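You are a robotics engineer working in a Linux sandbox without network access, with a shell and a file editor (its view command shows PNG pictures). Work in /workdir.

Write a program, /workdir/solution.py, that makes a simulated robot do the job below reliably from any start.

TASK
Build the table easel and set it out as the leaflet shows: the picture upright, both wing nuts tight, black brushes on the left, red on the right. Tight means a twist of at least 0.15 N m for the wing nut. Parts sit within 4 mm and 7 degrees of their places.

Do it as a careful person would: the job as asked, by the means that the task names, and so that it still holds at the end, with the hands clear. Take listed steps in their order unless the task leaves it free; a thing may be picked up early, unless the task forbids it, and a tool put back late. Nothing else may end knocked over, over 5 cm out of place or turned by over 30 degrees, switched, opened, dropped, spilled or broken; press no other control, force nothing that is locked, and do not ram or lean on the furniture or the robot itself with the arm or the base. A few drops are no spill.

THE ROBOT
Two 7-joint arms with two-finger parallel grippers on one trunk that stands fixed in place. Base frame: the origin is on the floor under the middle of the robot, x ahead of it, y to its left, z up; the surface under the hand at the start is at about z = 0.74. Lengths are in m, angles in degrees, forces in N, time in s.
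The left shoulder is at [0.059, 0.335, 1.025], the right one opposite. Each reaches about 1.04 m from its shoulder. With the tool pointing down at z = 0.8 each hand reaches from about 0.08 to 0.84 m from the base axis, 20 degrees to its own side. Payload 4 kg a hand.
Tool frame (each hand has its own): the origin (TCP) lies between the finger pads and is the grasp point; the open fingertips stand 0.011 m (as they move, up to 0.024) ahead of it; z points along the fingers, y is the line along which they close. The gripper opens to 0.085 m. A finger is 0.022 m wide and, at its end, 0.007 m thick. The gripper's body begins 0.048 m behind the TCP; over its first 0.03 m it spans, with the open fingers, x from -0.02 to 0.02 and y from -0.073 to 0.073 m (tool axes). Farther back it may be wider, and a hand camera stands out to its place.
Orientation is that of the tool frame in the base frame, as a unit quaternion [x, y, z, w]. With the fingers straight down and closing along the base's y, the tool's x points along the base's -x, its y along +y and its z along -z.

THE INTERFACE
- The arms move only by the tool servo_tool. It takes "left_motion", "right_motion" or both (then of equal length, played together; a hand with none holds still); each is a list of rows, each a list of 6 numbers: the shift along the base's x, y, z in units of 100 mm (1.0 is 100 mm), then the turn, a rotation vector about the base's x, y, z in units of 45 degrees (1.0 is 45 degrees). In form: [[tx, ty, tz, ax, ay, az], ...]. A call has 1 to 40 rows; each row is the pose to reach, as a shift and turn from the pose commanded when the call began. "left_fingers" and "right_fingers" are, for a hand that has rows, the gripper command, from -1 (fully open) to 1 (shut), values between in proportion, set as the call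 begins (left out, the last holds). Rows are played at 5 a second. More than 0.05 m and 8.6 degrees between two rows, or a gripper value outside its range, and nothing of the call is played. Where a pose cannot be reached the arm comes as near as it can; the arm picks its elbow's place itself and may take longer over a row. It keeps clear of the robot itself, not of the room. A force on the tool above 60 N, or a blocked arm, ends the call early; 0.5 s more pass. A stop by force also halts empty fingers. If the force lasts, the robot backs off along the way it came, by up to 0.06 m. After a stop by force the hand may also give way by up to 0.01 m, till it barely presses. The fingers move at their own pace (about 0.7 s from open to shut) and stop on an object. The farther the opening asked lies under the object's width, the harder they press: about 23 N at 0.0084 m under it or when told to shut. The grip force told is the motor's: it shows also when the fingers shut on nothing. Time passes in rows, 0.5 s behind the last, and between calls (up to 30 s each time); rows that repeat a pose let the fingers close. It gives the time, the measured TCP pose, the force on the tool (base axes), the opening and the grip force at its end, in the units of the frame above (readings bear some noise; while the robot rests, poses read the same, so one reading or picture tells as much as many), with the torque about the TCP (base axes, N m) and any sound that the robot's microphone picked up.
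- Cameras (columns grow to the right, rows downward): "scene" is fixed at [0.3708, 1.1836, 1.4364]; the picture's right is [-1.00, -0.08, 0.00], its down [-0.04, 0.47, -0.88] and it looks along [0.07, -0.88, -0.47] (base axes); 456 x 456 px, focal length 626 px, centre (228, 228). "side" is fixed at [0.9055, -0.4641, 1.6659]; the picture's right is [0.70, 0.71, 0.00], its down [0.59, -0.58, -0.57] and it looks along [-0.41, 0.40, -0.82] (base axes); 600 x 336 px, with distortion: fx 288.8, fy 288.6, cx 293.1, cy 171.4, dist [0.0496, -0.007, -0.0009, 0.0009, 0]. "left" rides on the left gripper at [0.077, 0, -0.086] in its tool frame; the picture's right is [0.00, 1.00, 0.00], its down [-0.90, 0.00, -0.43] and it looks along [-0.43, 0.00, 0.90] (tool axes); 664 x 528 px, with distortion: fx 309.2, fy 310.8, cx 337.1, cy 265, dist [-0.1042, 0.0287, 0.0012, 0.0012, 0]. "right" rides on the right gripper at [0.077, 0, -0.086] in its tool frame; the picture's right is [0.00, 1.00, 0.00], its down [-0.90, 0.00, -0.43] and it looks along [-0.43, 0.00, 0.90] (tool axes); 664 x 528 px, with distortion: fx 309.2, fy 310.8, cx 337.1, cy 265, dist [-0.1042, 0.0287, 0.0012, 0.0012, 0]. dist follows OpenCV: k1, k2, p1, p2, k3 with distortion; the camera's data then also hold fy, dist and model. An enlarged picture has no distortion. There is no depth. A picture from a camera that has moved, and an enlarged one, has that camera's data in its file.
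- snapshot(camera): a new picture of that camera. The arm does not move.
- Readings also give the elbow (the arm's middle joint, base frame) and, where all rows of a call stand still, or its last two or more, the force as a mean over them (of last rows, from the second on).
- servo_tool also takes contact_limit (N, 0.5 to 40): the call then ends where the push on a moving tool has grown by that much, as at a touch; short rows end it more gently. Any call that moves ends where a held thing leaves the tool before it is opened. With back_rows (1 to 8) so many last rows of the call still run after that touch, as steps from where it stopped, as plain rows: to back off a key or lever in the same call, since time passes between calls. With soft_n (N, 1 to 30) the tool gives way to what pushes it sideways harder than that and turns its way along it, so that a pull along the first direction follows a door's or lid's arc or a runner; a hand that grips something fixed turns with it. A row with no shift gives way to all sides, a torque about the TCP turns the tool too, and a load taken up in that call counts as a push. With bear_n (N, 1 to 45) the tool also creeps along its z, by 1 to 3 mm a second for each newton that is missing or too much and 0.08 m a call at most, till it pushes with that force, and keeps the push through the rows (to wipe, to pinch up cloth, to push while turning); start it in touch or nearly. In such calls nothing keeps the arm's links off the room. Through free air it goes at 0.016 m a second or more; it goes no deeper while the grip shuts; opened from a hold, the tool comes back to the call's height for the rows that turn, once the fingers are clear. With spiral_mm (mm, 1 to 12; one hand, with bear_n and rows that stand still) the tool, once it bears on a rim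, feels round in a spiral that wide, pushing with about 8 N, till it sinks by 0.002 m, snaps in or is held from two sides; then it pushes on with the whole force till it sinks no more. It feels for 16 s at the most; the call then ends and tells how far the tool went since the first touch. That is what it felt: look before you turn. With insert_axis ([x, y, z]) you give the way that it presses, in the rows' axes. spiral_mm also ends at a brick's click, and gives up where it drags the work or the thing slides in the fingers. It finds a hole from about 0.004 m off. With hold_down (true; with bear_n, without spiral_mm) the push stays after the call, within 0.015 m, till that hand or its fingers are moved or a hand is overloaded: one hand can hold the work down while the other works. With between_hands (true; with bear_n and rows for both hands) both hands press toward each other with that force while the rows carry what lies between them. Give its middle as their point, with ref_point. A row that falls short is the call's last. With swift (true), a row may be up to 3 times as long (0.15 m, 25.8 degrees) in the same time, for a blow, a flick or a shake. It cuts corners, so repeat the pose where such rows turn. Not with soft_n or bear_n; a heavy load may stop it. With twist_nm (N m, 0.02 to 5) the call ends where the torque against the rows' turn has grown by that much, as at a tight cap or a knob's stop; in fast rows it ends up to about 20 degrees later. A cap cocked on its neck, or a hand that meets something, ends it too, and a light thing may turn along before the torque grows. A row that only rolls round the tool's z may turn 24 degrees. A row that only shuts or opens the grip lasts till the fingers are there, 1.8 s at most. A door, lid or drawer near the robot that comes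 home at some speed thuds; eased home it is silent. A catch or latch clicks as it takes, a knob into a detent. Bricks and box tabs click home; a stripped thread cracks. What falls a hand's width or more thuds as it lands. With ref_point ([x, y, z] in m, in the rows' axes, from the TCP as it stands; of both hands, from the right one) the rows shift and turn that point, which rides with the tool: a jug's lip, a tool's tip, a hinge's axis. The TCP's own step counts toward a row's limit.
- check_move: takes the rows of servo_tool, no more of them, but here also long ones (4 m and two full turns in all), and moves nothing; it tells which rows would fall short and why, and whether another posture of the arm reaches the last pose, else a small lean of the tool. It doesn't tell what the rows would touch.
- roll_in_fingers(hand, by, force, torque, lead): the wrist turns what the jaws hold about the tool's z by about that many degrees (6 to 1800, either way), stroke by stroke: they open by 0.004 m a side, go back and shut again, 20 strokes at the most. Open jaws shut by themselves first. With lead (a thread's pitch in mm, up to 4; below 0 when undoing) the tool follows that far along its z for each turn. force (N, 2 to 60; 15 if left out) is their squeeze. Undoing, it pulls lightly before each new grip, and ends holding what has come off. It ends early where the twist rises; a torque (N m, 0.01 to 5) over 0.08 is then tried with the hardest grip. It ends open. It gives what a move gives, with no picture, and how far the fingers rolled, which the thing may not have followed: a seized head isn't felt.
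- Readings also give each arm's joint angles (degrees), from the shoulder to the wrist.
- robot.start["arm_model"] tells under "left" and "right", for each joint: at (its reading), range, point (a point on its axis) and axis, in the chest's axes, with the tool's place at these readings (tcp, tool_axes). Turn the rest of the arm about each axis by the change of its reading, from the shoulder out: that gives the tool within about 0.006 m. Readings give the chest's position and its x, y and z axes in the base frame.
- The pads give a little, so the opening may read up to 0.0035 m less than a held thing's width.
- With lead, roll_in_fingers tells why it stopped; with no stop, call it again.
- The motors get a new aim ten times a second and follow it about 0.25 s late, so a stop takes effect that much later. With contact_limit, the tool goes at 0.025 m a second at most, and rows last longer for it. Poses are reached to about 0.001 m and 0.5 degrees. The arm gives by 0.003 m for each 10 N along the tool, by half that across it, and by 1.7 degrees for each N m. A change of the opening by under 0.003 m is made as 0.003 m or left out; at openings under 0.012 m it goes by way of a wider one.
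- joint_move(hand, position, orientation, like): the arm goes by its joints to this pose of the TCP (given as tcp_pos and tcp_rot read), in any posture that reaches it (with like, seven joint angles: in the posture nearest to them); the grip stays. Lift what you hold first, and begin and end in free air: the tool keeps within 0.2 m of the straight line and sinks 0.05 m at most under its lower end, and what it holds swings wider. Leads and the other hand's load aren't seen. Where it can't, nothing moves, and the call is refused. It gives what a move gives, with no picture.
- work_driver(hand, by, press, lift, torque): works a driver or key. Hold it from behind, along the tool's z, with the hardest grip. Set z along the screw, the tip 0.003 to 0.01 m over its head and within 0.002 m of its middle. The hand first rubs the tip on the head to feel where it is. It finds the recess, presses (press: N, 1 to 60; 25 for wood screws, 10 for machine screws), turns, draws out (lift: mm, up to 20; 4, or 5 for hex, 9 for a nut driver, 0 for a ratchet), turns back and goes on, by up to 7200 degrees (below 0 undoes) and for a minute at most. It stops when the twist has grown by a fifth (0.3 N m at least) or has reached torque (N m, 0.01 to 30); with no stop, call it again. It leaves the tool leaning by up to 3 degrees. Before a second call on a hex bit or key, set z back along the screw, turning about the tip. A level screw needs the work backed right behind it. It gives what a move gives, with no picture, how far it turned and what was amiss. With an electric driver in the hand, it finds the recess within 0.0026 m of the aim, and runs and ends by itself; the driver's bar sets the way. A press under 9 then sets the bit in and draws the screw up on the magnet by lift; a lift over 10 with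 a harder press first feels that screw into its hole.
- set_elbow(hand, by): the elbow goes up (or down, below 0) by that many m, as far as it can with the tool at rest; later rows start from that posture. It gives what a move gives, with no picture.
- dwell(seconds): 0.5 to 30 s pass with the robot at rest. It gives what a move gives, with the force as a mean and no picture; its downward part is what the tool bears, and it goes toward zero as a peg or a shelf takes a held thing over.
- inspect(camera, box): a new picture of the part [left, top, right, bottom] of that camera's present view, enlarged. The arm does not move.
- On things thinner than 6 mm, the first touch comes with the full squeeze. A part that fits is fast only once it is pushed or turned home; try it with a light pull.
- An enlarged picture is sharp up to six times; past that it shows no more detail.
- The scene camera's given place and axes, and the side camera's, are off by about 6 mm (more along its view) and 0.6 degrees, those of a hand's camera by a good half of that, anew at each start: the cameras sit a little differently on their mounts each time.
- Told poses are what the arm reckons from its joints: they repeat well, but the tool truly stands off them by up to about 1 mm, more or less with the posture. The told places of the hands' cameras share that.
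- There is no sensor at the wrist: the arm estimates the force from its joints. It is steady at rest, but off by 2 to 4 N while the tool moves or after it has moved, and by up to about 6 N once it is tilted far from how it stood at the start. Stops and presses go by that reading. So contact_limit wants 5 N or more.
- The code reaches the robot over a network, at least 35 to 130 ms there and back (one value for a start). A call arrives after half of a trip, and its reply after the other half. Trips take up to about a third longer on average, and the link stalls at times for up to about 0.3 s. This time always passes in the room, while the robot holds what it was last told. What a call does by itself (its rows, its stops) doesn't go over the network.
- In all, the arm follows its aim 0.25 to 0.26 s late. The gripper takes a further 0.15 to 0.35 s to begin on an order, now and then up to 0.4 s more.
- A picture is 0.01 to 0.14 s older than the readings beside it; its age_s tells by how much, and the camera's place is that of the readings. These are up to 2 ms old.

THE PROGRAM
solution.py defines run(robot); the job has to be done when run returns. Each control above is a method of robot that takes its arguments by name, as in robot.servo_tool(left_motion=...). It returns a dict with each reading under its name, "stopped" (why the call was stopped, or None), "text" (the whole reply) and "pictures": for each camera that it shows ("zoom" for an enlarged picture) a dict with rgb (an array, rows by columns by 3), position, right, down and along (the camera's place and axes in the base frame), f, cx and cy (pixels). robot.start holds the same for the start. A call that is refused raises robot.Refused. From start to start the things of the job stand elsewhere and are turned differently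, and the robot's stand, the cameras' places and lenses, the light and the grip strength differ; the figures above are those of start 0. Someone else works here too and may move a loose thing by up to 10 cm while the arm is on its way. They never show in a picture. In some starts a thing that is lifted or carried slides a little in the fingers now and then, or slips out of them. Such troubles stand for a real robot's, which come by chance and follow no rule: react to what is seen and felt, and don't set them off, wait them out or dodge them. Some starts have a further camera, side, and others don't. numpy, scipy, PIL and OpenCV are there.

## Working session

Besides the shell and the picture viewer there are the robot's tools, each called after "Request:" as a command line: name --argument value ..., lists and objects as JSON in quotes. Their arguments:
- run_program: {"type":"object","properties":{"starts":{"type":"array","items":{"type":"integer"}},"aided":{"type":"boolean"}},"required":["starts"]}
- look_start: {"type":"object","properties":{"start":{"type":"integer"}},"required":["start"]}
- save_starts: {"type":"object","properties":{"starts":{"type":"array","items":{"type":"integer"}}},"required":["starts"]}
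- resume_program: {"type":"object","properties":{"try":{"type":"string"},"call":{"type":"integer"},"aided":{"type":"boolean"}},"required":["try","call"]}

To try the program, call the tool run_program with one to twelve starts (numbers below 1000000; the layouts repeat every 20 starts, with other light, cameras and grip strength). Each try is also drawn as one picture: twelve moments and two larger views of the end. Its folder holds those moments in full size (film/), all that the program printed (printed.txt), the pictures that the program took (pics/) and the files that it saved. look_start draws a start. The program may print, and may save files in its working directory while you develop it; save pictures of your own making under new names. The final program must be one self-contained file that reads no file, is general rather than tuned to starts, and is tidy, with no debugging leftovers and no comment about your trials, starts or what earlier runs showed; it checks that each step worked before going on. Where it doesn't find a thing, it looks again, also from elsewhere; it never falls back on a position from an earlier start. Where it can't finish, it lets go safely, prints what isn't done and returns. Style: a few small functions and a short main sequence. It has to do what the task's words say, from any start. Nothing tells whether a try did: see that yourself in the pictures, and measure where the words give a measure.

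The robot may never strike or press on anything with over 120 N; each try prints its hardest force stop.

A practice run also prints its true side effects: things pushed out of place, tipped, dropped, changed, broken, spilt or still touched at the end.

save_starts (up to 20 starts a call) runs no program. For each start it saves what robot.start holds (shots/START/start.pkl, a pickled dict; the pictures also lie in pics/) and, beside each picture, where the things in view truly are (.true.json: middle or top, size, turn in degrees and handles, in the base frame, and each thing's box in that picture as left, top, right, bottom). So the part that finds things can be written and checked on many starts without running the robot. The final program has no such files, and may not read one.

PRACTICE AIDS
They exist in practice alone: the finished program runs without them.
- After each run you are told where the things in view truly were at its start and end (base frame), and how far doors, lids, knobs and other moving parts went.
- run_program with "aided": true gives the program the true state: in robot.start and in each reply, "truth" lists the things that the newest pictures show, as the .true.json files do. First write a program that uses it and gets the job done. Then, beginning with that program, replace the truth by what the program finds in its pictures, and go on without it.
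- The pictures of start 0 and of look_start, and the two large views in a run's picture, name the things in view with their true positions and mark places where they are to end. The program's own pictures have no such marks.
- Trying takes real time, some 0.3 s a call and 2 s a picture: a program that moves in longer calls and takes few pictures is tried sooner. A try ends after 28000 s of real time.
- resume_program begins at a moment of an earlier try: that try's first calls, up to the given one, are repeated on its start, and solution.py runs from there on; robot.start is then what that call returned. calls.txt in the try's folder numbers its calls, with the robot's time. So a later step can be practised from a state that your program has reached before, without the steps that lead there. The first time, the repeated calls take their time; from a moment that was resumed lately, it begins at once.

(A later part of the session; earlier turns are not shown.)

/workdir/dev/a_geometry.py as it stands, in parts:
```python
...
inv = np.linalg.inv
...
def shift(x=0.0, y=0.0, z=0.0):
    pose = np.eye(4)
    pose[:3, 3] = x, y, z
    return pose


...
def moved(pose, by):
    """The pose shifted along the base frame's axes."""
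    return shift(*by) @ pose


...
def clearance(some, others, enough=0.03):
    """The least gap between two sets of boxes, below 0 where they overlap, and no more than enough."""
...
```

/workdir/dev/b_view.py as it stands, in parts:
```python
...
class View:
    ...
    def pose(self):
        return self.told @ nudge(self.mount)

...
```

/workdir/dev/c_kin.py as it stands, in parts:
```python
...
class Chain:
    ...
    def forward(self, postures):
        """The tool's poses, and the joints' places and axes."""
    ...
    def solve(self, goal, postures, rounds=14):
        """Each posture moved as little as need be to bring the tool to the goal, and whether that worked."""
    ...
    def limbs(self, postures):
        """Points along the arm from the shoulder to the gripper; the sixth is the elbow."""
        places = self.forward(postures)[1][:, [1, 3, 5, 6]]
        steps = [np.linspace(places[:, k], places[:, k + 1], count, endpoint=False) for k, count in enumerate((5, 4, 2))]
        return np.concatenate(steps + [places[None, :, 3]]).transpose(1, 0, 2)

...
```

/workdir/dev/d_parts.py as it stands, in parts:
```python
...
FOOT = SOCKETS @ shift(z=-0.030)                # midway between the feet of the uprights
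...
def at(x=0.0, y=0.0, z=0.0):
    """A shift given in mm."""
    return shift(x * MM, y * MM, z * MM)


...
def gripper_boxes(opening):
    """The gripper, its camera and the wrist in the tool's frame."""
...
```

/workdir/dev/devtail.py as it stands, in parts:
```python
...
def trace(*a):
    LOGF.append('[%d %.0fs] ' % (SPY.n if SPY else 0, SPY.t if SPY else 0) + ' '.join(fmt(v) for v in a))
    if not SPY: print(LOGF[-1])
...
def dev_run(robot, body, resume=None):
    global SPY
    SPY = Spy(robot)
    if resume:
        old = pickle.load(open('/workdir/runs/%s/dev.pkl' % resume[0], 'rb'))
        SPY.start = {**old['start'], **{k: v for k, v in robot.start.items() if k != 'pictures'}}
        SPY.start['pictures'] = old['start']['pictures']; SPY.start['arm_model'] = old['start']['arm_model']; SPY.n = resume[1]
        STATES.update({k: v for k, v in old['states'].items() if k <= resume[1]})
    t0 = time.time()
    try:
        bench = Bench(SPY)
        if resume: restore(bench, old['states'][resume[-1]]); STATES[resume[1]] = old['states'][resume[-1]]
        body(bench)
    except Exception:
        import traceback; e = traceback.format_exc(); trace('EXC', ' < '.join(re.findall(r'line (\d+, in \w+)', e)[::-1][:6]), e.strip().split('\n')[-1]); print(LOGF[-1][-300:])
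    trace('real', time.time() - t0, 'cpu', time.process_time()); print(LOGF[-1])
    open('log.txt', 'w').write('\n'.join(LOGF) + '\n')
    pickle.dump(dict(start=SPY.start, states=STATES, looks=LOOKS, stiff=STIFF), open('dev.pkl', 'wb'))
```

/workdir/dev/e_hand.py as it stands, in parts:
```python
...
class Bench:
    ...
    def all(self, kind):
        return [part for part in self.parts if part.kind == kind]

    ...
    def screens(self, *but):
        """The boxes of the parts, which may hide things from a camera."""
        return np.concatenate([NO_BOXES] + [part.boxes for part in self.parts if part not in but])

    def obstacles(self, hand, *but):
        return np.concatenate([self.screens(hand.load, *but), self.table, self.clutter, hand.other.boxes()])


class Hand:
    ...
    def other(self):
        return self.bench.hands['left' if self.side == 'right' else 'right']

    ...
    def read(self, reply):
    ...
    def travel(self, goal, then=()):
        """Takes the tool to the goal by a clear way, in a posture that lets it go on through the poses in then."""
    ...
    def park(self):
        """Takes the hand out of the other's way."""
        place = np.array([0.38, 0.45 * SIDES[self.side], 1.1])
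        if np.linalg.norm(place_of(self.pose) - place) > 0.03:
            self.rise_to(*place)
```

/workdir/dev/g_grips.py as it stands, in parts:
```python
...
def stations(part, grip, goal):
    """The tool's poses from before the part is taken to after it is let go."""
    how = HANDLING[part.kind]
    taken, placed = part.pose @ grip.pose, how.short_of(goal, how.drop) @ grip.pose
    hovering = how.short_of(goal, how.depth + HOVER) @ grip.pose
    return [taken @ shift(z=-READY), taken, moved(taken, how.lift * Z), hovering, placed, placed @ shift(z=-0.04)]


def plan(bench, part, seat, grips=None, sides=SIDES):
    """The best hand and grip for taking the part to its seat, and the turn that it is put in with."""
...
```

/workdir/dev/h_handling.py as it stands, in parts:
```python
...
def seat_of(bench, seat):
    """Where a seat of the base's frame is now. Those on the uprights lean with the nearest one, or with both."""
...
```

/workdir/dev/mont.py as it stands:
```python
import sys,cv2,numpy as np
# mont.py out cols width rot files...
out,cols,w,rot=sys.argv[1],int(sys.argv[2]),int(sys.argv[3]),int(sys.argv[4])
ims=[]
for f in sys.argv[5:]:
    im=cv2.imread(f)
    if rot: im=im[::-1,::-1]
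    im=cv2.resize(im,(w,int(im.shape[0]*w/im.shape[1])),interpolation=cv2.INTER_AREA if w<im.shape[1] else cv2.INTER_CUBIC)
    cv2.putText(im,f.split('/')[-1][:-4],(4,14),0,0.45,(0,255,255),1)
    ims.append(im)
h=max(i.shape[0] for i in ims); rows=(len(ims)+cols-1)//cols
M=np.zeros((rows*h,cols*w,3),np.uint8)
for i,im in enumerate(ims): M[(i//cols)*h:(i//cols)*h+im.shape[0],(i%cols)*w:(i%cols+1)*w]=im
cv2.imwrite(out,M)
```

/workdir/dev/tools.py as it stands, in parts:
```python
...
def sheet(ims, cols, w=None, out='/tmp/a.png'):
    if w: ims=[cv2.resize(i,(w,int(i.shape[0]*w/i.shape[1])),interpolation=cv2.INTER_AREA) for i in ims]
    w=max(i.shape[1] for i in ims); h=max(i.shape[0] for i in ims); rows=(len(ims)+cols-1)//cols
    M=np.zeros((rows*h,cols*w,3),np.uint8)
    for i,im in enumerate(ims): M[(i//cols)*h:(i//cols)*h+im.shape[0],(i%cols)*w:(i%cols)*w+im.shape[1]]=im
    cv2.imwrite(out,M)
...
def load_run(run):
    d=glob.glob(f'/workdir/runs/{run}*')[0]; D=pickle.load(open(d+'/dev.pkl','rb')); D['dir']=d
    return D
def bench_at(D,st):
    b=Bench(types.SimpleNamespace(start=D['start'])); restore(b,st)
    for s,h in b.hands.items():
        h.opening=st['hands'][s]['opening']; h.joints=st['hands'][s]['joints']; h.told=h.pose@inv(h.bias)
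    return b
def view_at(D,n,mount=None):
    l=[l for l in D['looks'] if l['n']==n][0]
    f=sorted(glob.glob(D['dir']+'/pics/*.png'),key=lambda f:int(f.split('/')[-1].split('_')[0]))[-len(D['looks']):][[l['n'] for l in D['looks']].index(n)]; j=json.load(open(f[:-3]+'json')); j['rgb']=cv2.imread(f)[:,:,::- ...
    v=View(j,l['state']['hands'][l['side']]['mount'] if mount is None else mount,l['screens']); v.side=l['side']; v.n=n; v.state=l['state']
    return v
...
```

View /tmp/a.png

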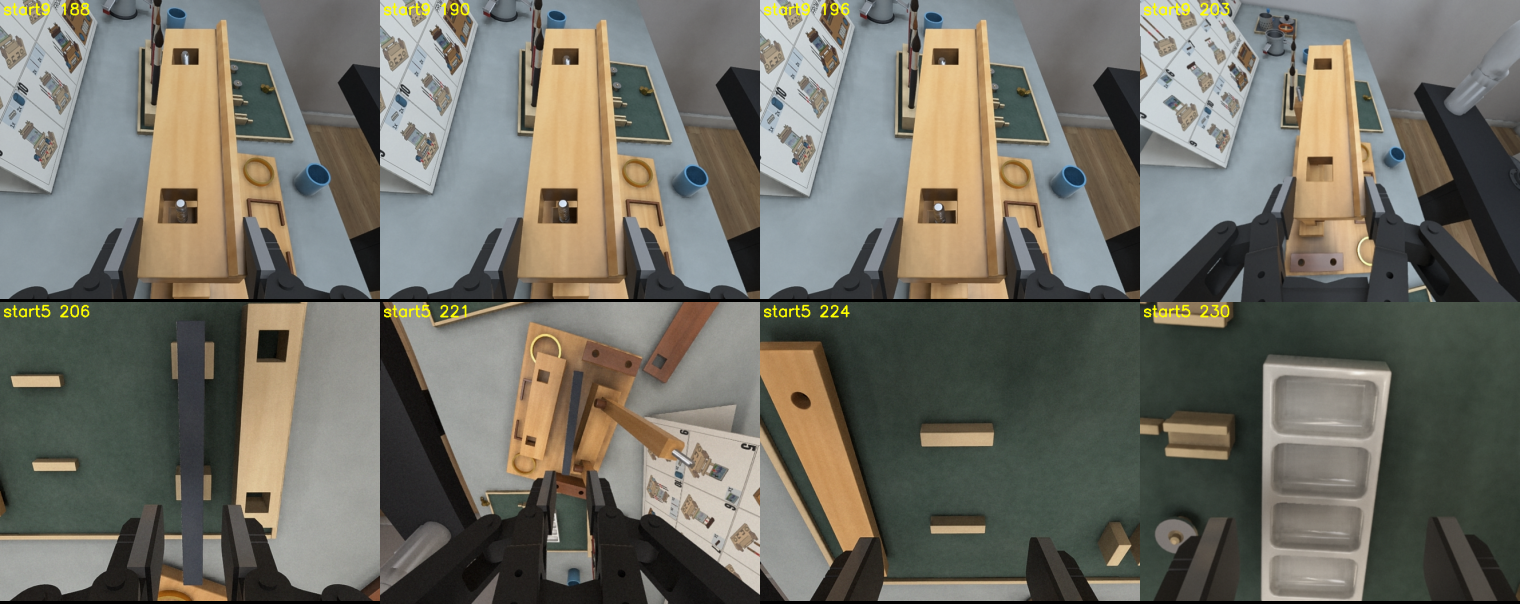

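```bash
cd /workdir; sh(){ echo "== $1"; awk -v a=$2 -v b=$3 '{n=substr($1,2)+0} n>=a&&n<=b' runs/021_start$1/log.txt | grep -v "^ \|upright <\|held\|off" | sed 's/servo_tool stopped in//; s/ [0-9]*s\]/]/' | cut -c1-130; }; sh 5 135 204 | awk '/shove/{printf "%s:%s ",$3,$4; next}{print}'; for s in 8 9 12; do grep shove runs/021_start$s/log.txt | awk '{printf "%.0f:%.0f ",$4,$5}'; echo; done
```

```text
== 5
[137] gripped 13.9 14 [ 2.2  0.9 -0.8]
[138] lifted 13.9 [ 1.9  1.3 -1.6] [-0.13  0.03 -0.23]
[139] === checkpoint hover peg
[143] hold 3.24 <-62.0 118.3 44.7|165.0 -0.0 -0.0> [-4.1  9.1 36. ] <2.2 0.9 1.5|0.0 -0.2 -0.0>
[144]   group 4 inf <-1.0 0.6 0.5|-0.0 0.3 -0.0> 0.707
[144]   group 4 0.085 <0.5 -0.0 -0.5|-0.3 -0.5 -0.1> 0.641
[146]   group 4 0.085 <-0.5 0.3 1.0|0.3 0.0 -0.1> 0.6
[148]   group 4 0.085 <-0.0 -0.1 -0.1|0.0 0.0 0.1> 0.695
15.4:0 11.8:-1.03 9.48:-0.717 7.05:1.66 4.72:4.1 1.97:4.47 -0.212:5.47 28.3:0 25.5:0.425 22.4:0.466 19.4:0.714 17.2:2.65 16.5:6.29 14.5:8.32 12.6:10 10.5:10.5 6.25:7.7 2.85:7.8 -0.195:8.67 [177]   group 5 inf <-0.6 -0.4 -1.0|0.1 0.1 0.4> 0.689
[177] seated peg <0.6 1.0 0.7|-0.0 0.5 0.8> 0.8
[177] === checkpoint done peg
[177] plan ledge 2.3 left <-0.0 88.2 24.9|105.4 105.4 -36.3> <0.0 0.0 0.0|0.0 0.0 0.0>
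[181] lying ledge <-0.8 0.4 0.3|-0.0 -0.1 0.1> 0.941
[184] gripped 47.9 48 [-0.7 -2.2  1.2]
[185] lifted 47.9 [-0.6 -2.  -0.6] [ 0.45 -0.17  0.09]
[186] === checkpoint hover ledge
[187]   group 5 inf <-0.2 -0.1 0.4|-0.0 -0.3 0.5> 0.204
[187]   group 5 inf <16.5 -14.6 -0.1|-0.3 -0.2 -6.0> 0.336
[187]   group 5 0.085 <5.0 2.0 -2.6|0.4 0.1 0.1> 0.64
[189]   group 5 0.085 <0.3 -0.8 -1.9|-0.1 -0.1 0.2> 0.438
[191]   group 5 0.085 <-4.8 12.8 2.6|-0.2 -0.1 -0.1> 0.608
[193]   group 5 0.085 <-1.8 5.6 3.7|0.6 -0.1 0.2> 0.66
[195]   group 5 0.085 <0.2 -0.2 0.9|-0.0 0.2 -0.0> 0.744
[196] feed 142 None [-0.1  -1.89  1.01] [ 0.41 -0.25  0.22] <0.3 0.2 141.9|-0.0 0.1 -0.1>
[198] feed 4.29 None [-2.26 -0.5   1.28] [ 0.57 -0.33  0.35] <-0.5 0.9 4.3|-0.3 0.0 -0.0>
[199] feed -3.08 None [-0.77 -1.16  0.87] [ 0.42 -0.17  0.11] <0.2 0.4 -3.1|-0.3 0.0 -0.2>
[203]   group 6 inf <0.1 -0.7 0.4|0.2 0.3 -0.3> 0.172
[203]   group 6 inf <-0.1 0.1 0.1|0.0 0.1 -0.0> 0.173
[203] seated ledge <-0.1 -0.2 -0.0|-0.1 0.2 0.0> 0.27
[203] === checkpoint done ledge
[203] plan picture 0.451 left <0.0 -0.0 109.3|127.3 127.3 -0.0> <-0.1 0.0 0.9|0.0 -9.0 0.0>
15:0 12:0 9:2 9:5 7:6 6:9 4:10 3:12 1:10 -3:12 28:0 25:1 22:-0 20:1 16:1 13:-0 13:3 12:7 12:11 12:12 9:12 6:11 3:11 1:13 0:15 0:17 16:0 14:1 10:1 9:4 7:6 6:7 4:9 3:11 -0:10 29:0 25:2 22:-1 20:0 17:1 16:4 16:6 15:11 13:12 12:15 9:14 4:12 2:12 -0:16 
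14:0 11:1 8:1 6:2 5:4 3:6 1:9 -0:10 28:0 25:-1 23:-0 19:-1 19:3 18:7 18:10 16:12 16:15 14:15 10:14 7:14 4:14 2:16 -2:15 14:0 11:1 10:4 8:7 6:7 5:11 3:12 1:13 -1:12 28:0 26:0 23:1 19:1 17:1 16:5 15:8 15:12 14:15 10:14 7:14 4:15 2:15 -1:15 
16:0 13:-0 10:2 8:3 7:6 6:7 2:9 -0:8 29:0 26:1 22:3 19:0 16:-2 16:3 15:6 14:10 12:13 9:12 5:12 3:12 2:14 1:19 -0:20 
```

View /workdir/runs/021_start5/film.png

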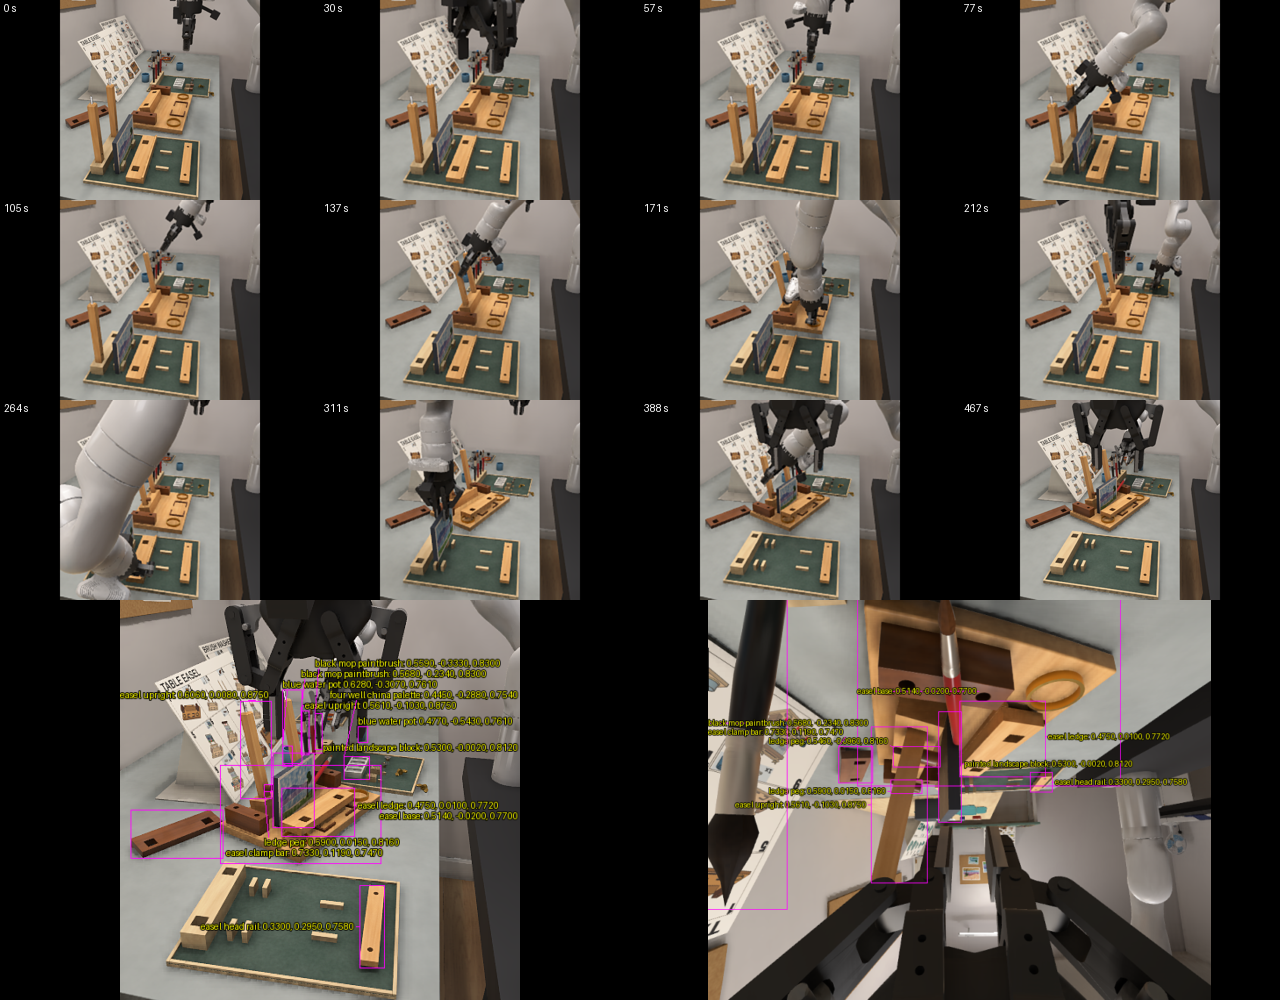

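```bash
cd /workdir; sed -n 176,188p runs/021_start5/calls.txt | tr '\n' ';'; python3 - <<'E'
exec(open('dev/tools.py').read())
D=load_run('021_start5'); b=bench_at(D,D['states'][177])
for s,h in b.hands.items(): trace(s,h.pose,h.joints)
def mk(h):
    def fol(ps,**k):
        ob=b.obstacles(h)
        for i,q in enumerate(ps):
            h.joints=h.chain.solve(q,[h.joints])[0][0]
            lim=h.chain.limbs(h.joints)[0]; bx=np.array([shift(*p)@np.diag([.045,.045,.045,1]) for p in lim])
            trace(h.side,i+1,q,clearance(q@gripper_boxes(round(h.opening,3)),ob,0.1)*1000,clearance(bx,b.screens(),.1)*1000,h.joints)
        if ps: h.pose=ps[-1]; h.told=h.pose@inv(h.bias)
    h.follow=fol
    def sw(p): trace('swing',p); h.joints=p; h.pose=h.chain.forward(p)[0][0]; h.told=h.pose@inv(h.bias)
    h.swing=sw
for h in b.hands.values(): mk(h)
p=b.all('ledge')[0]; seat=FOOT@at(-7,0,57)
hand,grip,turned=plan(b,p,seat_of(b,seat)); poses=stations(p,grip,seat_of(b,seat))
hand.other.park(); hand.opening=grip.open; hand.travel(poses[0],poses[1:])
E
python3 dev/mont.py /tmp/a.png 3 456 0 runs/021_start5/film/0[789]*.png
```

```text
176 256.1 s servo_tool;177 256.1 s snapshot;178 259.5 s servo_tool;179 260.9 s servo_tool;180 264.4 s servo_tool;181 264.5 s inspect;182 265.5 s servo_tool;183 267.2 s servo_tool;184 268.9 s servo_tool;185 270.5 s servo_tool;186 273.8 s servo_tool;187 273.8 s snapshot;188 276.8 s servo_tool;[0 0s] right <482.7 -37.5 900.6|4.7 -177.0 30.5> [ 24.9  50.3 -38.5  69.7  39.4  87.5 118. ]
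[0 0s] left <402.3 125.7 827.8|164.9 -1.0 0.1> [ -2.8  32.6 -31.2 119.4   5.7  25.8 -27.8]
[0 0s] plan ledge 2.3 left <-0.0 88.2 24.9|105.4 105.4 -36.3> <0.0 0.0 0.0|0.0 0.0 0.0>
[0 0s] right 1 <474.1 -71.9 917.2|-3.2 -177.5 28.2> 24.7 39.2 [ 19.83  45.27 -39.23  76.2   37.    84.78 114.9 ]
[0 0s] right 2 <465.6 -106.2 933.8|-11.0 -177.5 25.9> 35.8 51.6 [ 14.55  40.42 -39.93  81.66  34.41  82.4  112.92]
[0 0s] right 3 <457.0 -140.6 950.5|-18.9 -177.2 23.4> 58 64 [  8.94  35.61 -40.57  86.3   31.65  80.33 112.01]
[0 0s] right 4 <448.4 -175.0 967.1|-26.7 -176.6 21.0> 71.4 82.7 [  2.94  30.86 -41.1   90.14  28.67  78.64 112.21]
[0 0s] right 5 <439.9 -209.4 983.7|-34.4 -175.5 18.4> 87.6 100 [ -3.49  26.18 -41.45  93.18  25.44  77.35 113.54]
[0 0s] right 6 <431.3 -243.7 1000.3|-42.1 -174.1 15.9> 98.2 100 [-10.28  21.63 -41.47  95.42  21.97  76.53 116.01]
[0 0s] right 7 <422.8 -278.1 1016.9|-49.7 -172.4 13.3> 100 100 [-17.31  17.32 -41.    96.85  18.29  76.25 119.51]
[0 0s] right 8 <414.2 -312.5 1033.5|-57.2 -170.2 10.7> 100 100 [-24.3   13.4  -39.85  97.46  14.54  76.56 123.83]
[0 0s] right 9 <405.7 -346.9 1050.2|-64.6 -167.7 8.0> 100 100 [-30.94  10.08 -37.94  97.23  10.92  77.5  128.55]
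[0 0s] right 10 <397.1 -381.2 1066.8|-71.8 -164.9 5.4> 100 100 [-36.97   7.57 -35.32  96.18   7.65  79.05 133.21]
[0 0s] right 11 <388.6 -415.6 1083.4|-78.9 -161.7 2.7> 100 100 [-42.31   6.   -32.24  94.31   4.89  81.14 137.39]
[0 0s] right 12 <380.0 -450.0 1100.0|85.8 158.2 0.0> 100 100 [-46.99   5.41 -28.98  91.63   2.63  83.66 140.84]
[0 0s] left 1 <404.0 150.7 829.5|163.1 9.7 -3.4> 36 69.4 [ -9.58  33.11 -32.87 119.54   2.03  27.72 -26.77]
[0 0s] left 2 <405.7 175.7 831.2|160.5 20.1 -6.8> 32.1 69.6 [-15.74  33.64 -33.81 119.52  -1.38  29.71 -26.21]
[0 0s] left 3 <407.4 200.7 832.9|157.3 30.4 -10.2> 32 69.6 [-21.43  34.25 -34.13 119.17  -4.49  32.02 -25.94]
[0 0s] left 4 <409.0 225.7 834.6|153.4 40.4 -13.4> 31.1 69.3 [-26.61  34.92 -33.85 118.5   -7.29  34.6  -26.03]
[0 0s] left 5 <410.7 250.7 836.3|148.9 50.1 -16.6> 28.8 68.8 [-31.26  35.64 -33.02 117.52  -9.8   37.43 -26.53]
[0 0s] left 6 <412.4 275.7 838.0|143.8 59.4 -19.6> 25.8 68.2 [-35.39  36.41 -31.72 116.25 -12.03  40.43 -27.47]
[0 0s] left 7 <414.1 300.7 839.7|138.2 68.4 -22.5> 28.3 67.5 [-39.03  37.22 -30.05 114.69 -14.02  43.57 -28.88]
[0 0s] left 8 <415.7 325.7 841.4|132.0 77.1 -25.4> 33.2 66.8 [-42.24  38.08 -28.1  112.88 -15.82  46.78 -30.76]
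[0 0s] left 9 <417.4 350.7 843.2|125.4 85.4 -28.0> 28.4 66 [-45.07  38.99 -25.97 110.85 -17.48  50.02 -33.09]
[0 0s] left 10 <419.1 375.6 844.9|118.2 93.2 -30.6> 26.3 65.2 [-47.56  39.95 -23.71 108.61 -19.03  53.24 -35.86]
[0 0s] left 11 <420.8 400.6 846.6|110.5 100.6 -33.0> 30.4 73.1 [-49.76  40.95 -21.4  106.21 -20.53  56.41 -39.06]
[0 0s] left 12 <422.4 425.6 848.3|102.5 107.6 -35.3> 38.5 99.6 [-51.71  41.99 -19.06 103.67 -22.    59.49 -42.65]
[0 0s] left 13 <437.4 425.6 833.3|102.5 107.6 -35.3> 30.9 93.8 [-50.21  44.67 -18.88 101.67 -22.02  58.37 -43.21]
[0 0s] left 14 <452.4 425.6 818.3|102.5 107.6 -35.3> 30.2 91.4 [-48.74  47.32 -18.66  99.48 -22.02  57.47 -43.75]
```

```bash
cd /workdir; ls runs/021_start5/film; python3 dev/show.py 021_start5 3 500 all 177 181 187; python3 dev/mont.py /tmp/b.png 3 500 0 runs/021_start5/film/0[789]*.png; python3 -c "
import cv2,numpy as np
cv2.imwrite('/tmp/a.png',np.vstack([cv2.imread('/tmp/a.png'),cv2.imread('/tmp/b.png')]))"
```

```text
00_0s.png
01_30s.png
02_57s.png
03_77s.png
04_105s.png
05_137s.png
06_171s.png
07_212s.png
08_264s.png
09_311s.png
10_388s.png
11_467s.png
```

View /tmp/a.png

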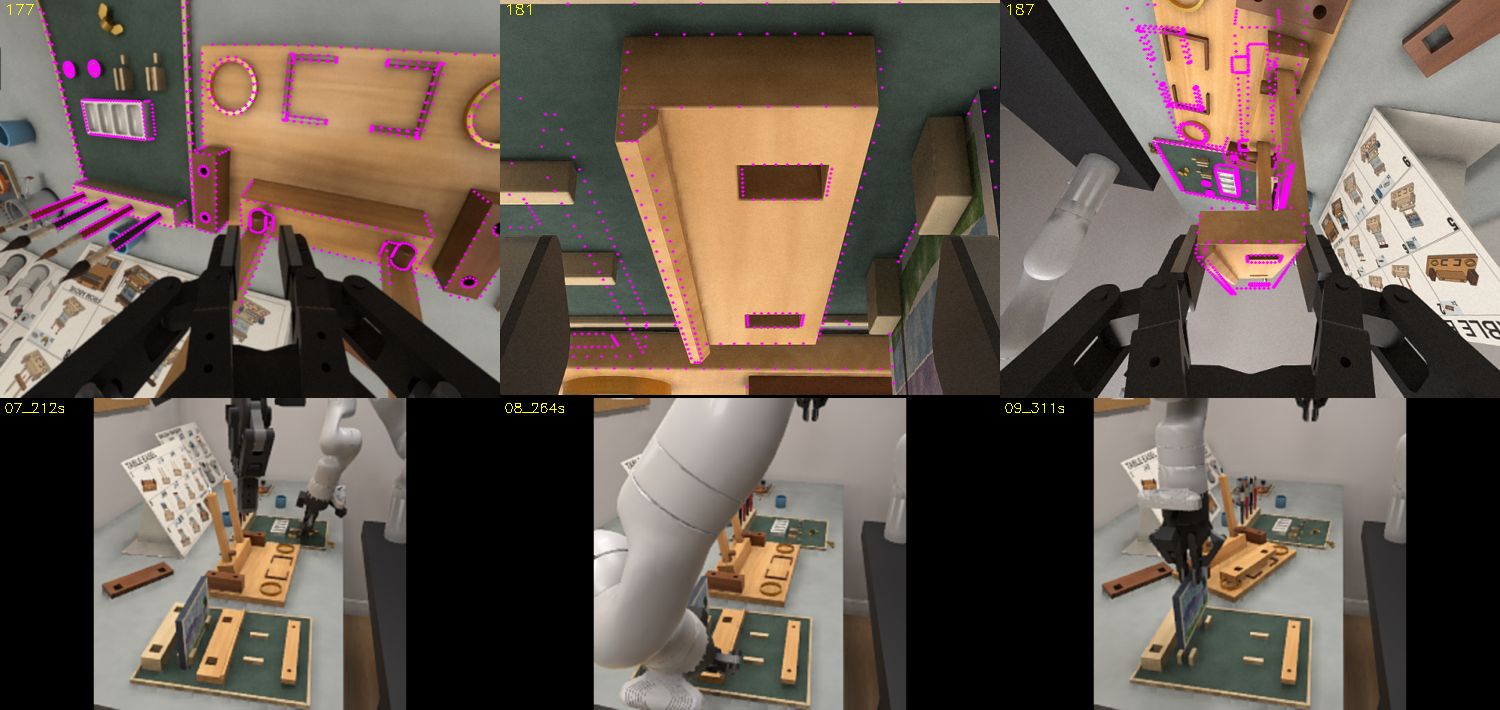

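```bash
cd /workdir; python3 - <<'E'
exec(open('dev/tools.py').read())
D=load_run('021_start5'); b=bench_at(D,D['states'][186]); b0=bench_at(D,D['states'][177])
h=b.hands['left']; p=h.load; goal=h.pose
h.pose=moved(b0.all('ledge')[0].pose@inv(h.hold),.04*Z); h.joints=h.chain.solve(h.pose,[[-48.74,47.32,-18.66,99.48,-22.02,57.47,-43.75]])[0][0]; h.told=h.pose@inv(h.bias)
def fol(ps,**k):
    ob=b.obstacles(h)
    for i,q in enumerate(ps): trace(i+1,q,clearance(q@h.hold@p.shape.boxes,ob,0.1)*1000,clearance(q@gripper_boxes(.048),ob,0.1)*1000)
    raise SystemExit
h.follow=fol
h.travel(goal,[goal@inv(inv(h.hold))@at(z=-150)@inv(h.hold)])
E
grep -A3 "^\[18[67] " runs/021_start5/log.txt | cut -c1-150 | head -8
```

```text
[0 0s] 1 <454.3 387.3 834.8|102.7 107.8 -35.0> 25 11.5
[0 0s] 2 <454.3 387.3 858.2|102.7 107.8 -35.0> 25 11.5
[0 0s] 3 <454.3 387.3 881.5|102.7 107.8 -35.0> 25 15.8
[0 0s] 4 <466.0 353.5 898.5|103.1 108.4 -36.6> 21.4 23.2
[0 0s] 5 <477.6 319.7 915.5|103.4 108.9 -38.1> 37.9 39.5
[0 0s] 6 <489.3 285.9 932.5|103.8 109.4 -39.7> 41 55.8
[0 0s] 7 <501.0 252.1 949.4|104.2 109.9 -41.3> 12.3 72.5
[0 0s] 8 <512.6 218.3 966.4|104.5 110.4 -42.9> 6.26 89.8
[0 0s] 9 <524.3 184.5 983.4|104.9 110.9 -44.5> 0.461 98.8
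[0 0s] 10 <536.0 150.7 1000.4|105.2 111.3 -46.1> 1.25 64.8
[0 0s] 11 <547.6 116.9 1017.4|105.5 111.8 -47.8> 1.77 38.1
[0 0s] 12 <559.3 83.1 1034.4|105.8 112.3 -49.4> 20.2 30.7
[0 0s] 13 <559.3 83.1 1004.4|105.8 112.3 -49.4> -9.09 15.2
[186 274s] === checkpoint hover ledge
[187 274s] held ledge <-1.0 0.0 -0.1|0.0 3.1 -0.1> 0.653 <-1.3 0.1 -0.3|0.3 4.0 -0.1> 0.92
[187 274s]   group 5 inf <-0.2 -0.1 0.4|-0.0 -0.3 0.5> 0.204
[187 274s]   group 5 inf <16.5 -14.6 -0.1|-0.3 -0.2 -6.0> 0.336
[187 274s]   upright <0.1 0.1 -0.1|-0.1 0.9 -0.7> 0.654
[187 274s]   upright <-0.0 -0.0 0.0|-0.1 1.2 0.4> 0.371
[187 274s]   group 5 0.085 <5.0 2.0 -2.6|0.4 0.1 0.1> 0.64
[187 274s] off <-19.8 20.6 154.3|2.5 0.9 5.1>
```

```bash
cd /workdir
python3 - <<'E'
exec(open('dev/tools.py').read())
ims=[]
for s in (3,5,9,12):
    D=load_run(f'021_start{s}'); n0=min(D['states']); V=[v for v in (view_at(D,l['n'],D['states'][n0]['hands'][l['side']]['mount']) for l in D['looks'] if l['n']<=n0)]
    for v in (V[0],V[1],V[5]):
        im=np.ascontiguousarray(v.rgb[:,:,::-1]); cv2.putText(im,f'{s} {v.n} {v.side}',(5,25),0,.9,(0,255,255),2); ims.append(im)
    ims.append(cv2.resize(np.ascontiguousarray(D['start']['pictures']['scene']['rgb'][:,:,::-1]),(664,528)))
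sheet(ims,4,390)
E
```

```text
(no output)
```

View /tmp/a.png

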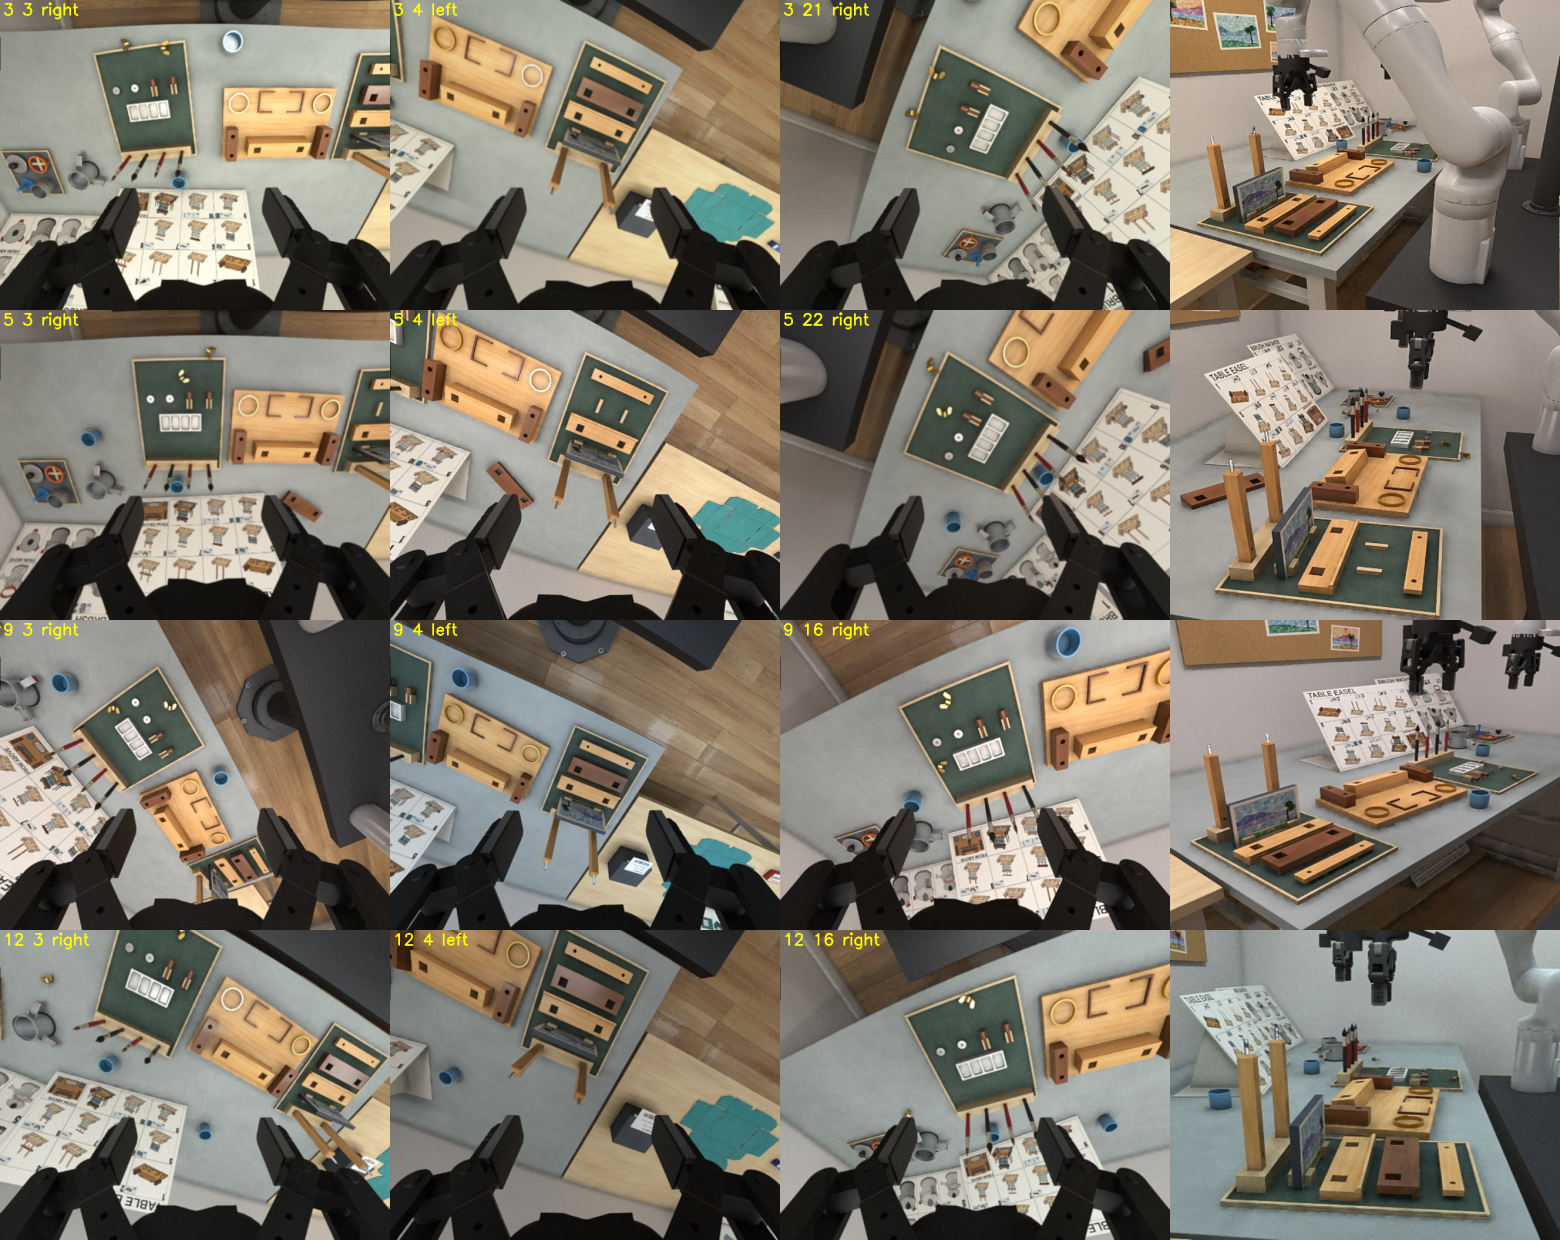

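```bash
cd /workdir
python3 - <<'E'
exec(open('dev/tools.py').read())
for run,n in (('021_start1',None),('021_start16',None),('021_start7',None),('021_start12',None)):
    D=load_run(run); print(run,sorted(D['states']))
    for l in D['looks'][-4:] if run in('021_start1','021_start16') else []: trace(l['n'],l['side'],l['state']['hands'][l['side']]['pose'],l['state']['hands'][l['side']]['joints'])
E
grep -h "plan" runs/021_start{1,16}/log.txt | cut -c1-120; python3 - <<'E'
import pickle
S=pickle.load(open('/workdir/shots/0/start.pkl','rb')); print(S['arm_model']['left']['range'])
E
grep -c joint_move runs/021_*/calls.txt | tr '\n' ' '
```

```text
021_start1 [25, 33, 46]
[0 0s] 38 left <487.4 -86.2 953.5|-9.2 148.3 2.6> [ 51.1  35.2 -11.9  84.6  44.4  56.2  88.5]
[0 0s] 46 left <449.1 -90.4 973.9|-9.1 148.2 2.2> [ 54.1  31.9 -13.1  86.6  43.9  59.2  85.9]
[0 0s] 50 right <451.0 319.2 939.2|0.2 130.0 -0.4> [ 67.2  64.5 -30.4  44.1  78.7  80.7  80.7]
[0 0s] 56 right <477.7 319.5 996.2|0.2 130.2 -0.5> [ 66.7  62.9 -29.2  35.8  75.8  82.3  90.6]
021_start16 [25, 33, 46]
[0 0s] 38 left <487.4 -86.2 953.5|-9.2 148.3 2.6> [ 51.1  35.2 -11.9  84.6  44.4  56.2  88.5]
[0 0s] 46 left <449.1 -90.4 973.9|-9.1 148.2 2.2> [ 54.1  31.9 -13.1  86.6  43.9  59.2  85.9]
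[0 0s] 50 right <451.0 319.2 939.2|0.2 130.0 -0.4> [ 67.2  64.5 -30.4  44.1  78.7  80.7  80.7]
[0 0s] 56 right <477.7 319.5 996.2|0.2 130.2 -0.5> [ 66.7  62.9 -29.2  35.8  75.8  82.3  90.6]
021_start7 [30, 38, 50, 58, 70, 79, 94, 105, 113, 125, 133]
021_start12 [25, 33, 45, 54, 67, 76, 122, 131, 146, 157, 165, 177, 188, 200, 208, 221]
[31 72s] plan upright 2.17 left <-9.5 0.0 156.3|0.0 138.0 0.0> <0.0 0.0 0.0|0.0 0.0 0.0>
[51 104s] plan upright 2.57 left <-9.5 0.0 156.3|0.0 138.0 0.0> <0.0 0.0 0.0|0.0 0.0 0.0>
[25 52s] plan upright 3.83 left <-9.5 0.0 156.3|0.0 138.0 0.0> <0.0 0.0 0.0|0.0 0.0 0.0>
[46 84s] plan upright 9.37 right <-9.0 0.0 155.0|0.0 130.0 0.0> <0.0 0.0 0.0|0.0 0.0 0.0>
[[-175.0, 175.0], [-126.0, 126.0], [-175.0, 175.0], [2.0, 145.0], [-175.0, 175.0], [-117.0, 117.0], [-175.0, 175.0]]
runs/021_start1/calls.txt:9 runs/021_start12/calls.txt:7 runs/021_start16/calls.txt:3 runs/021_start2/calls.txt:8 runs/021_start3/calls.txt:8 runs/021_start4/calls.txt:4 runs/021_start5/calls.txt:13 runs/021_start7/calls.txt:8 runs/021_start8/calls.txt:12 runs/021_start9/calls.txt:10 
```

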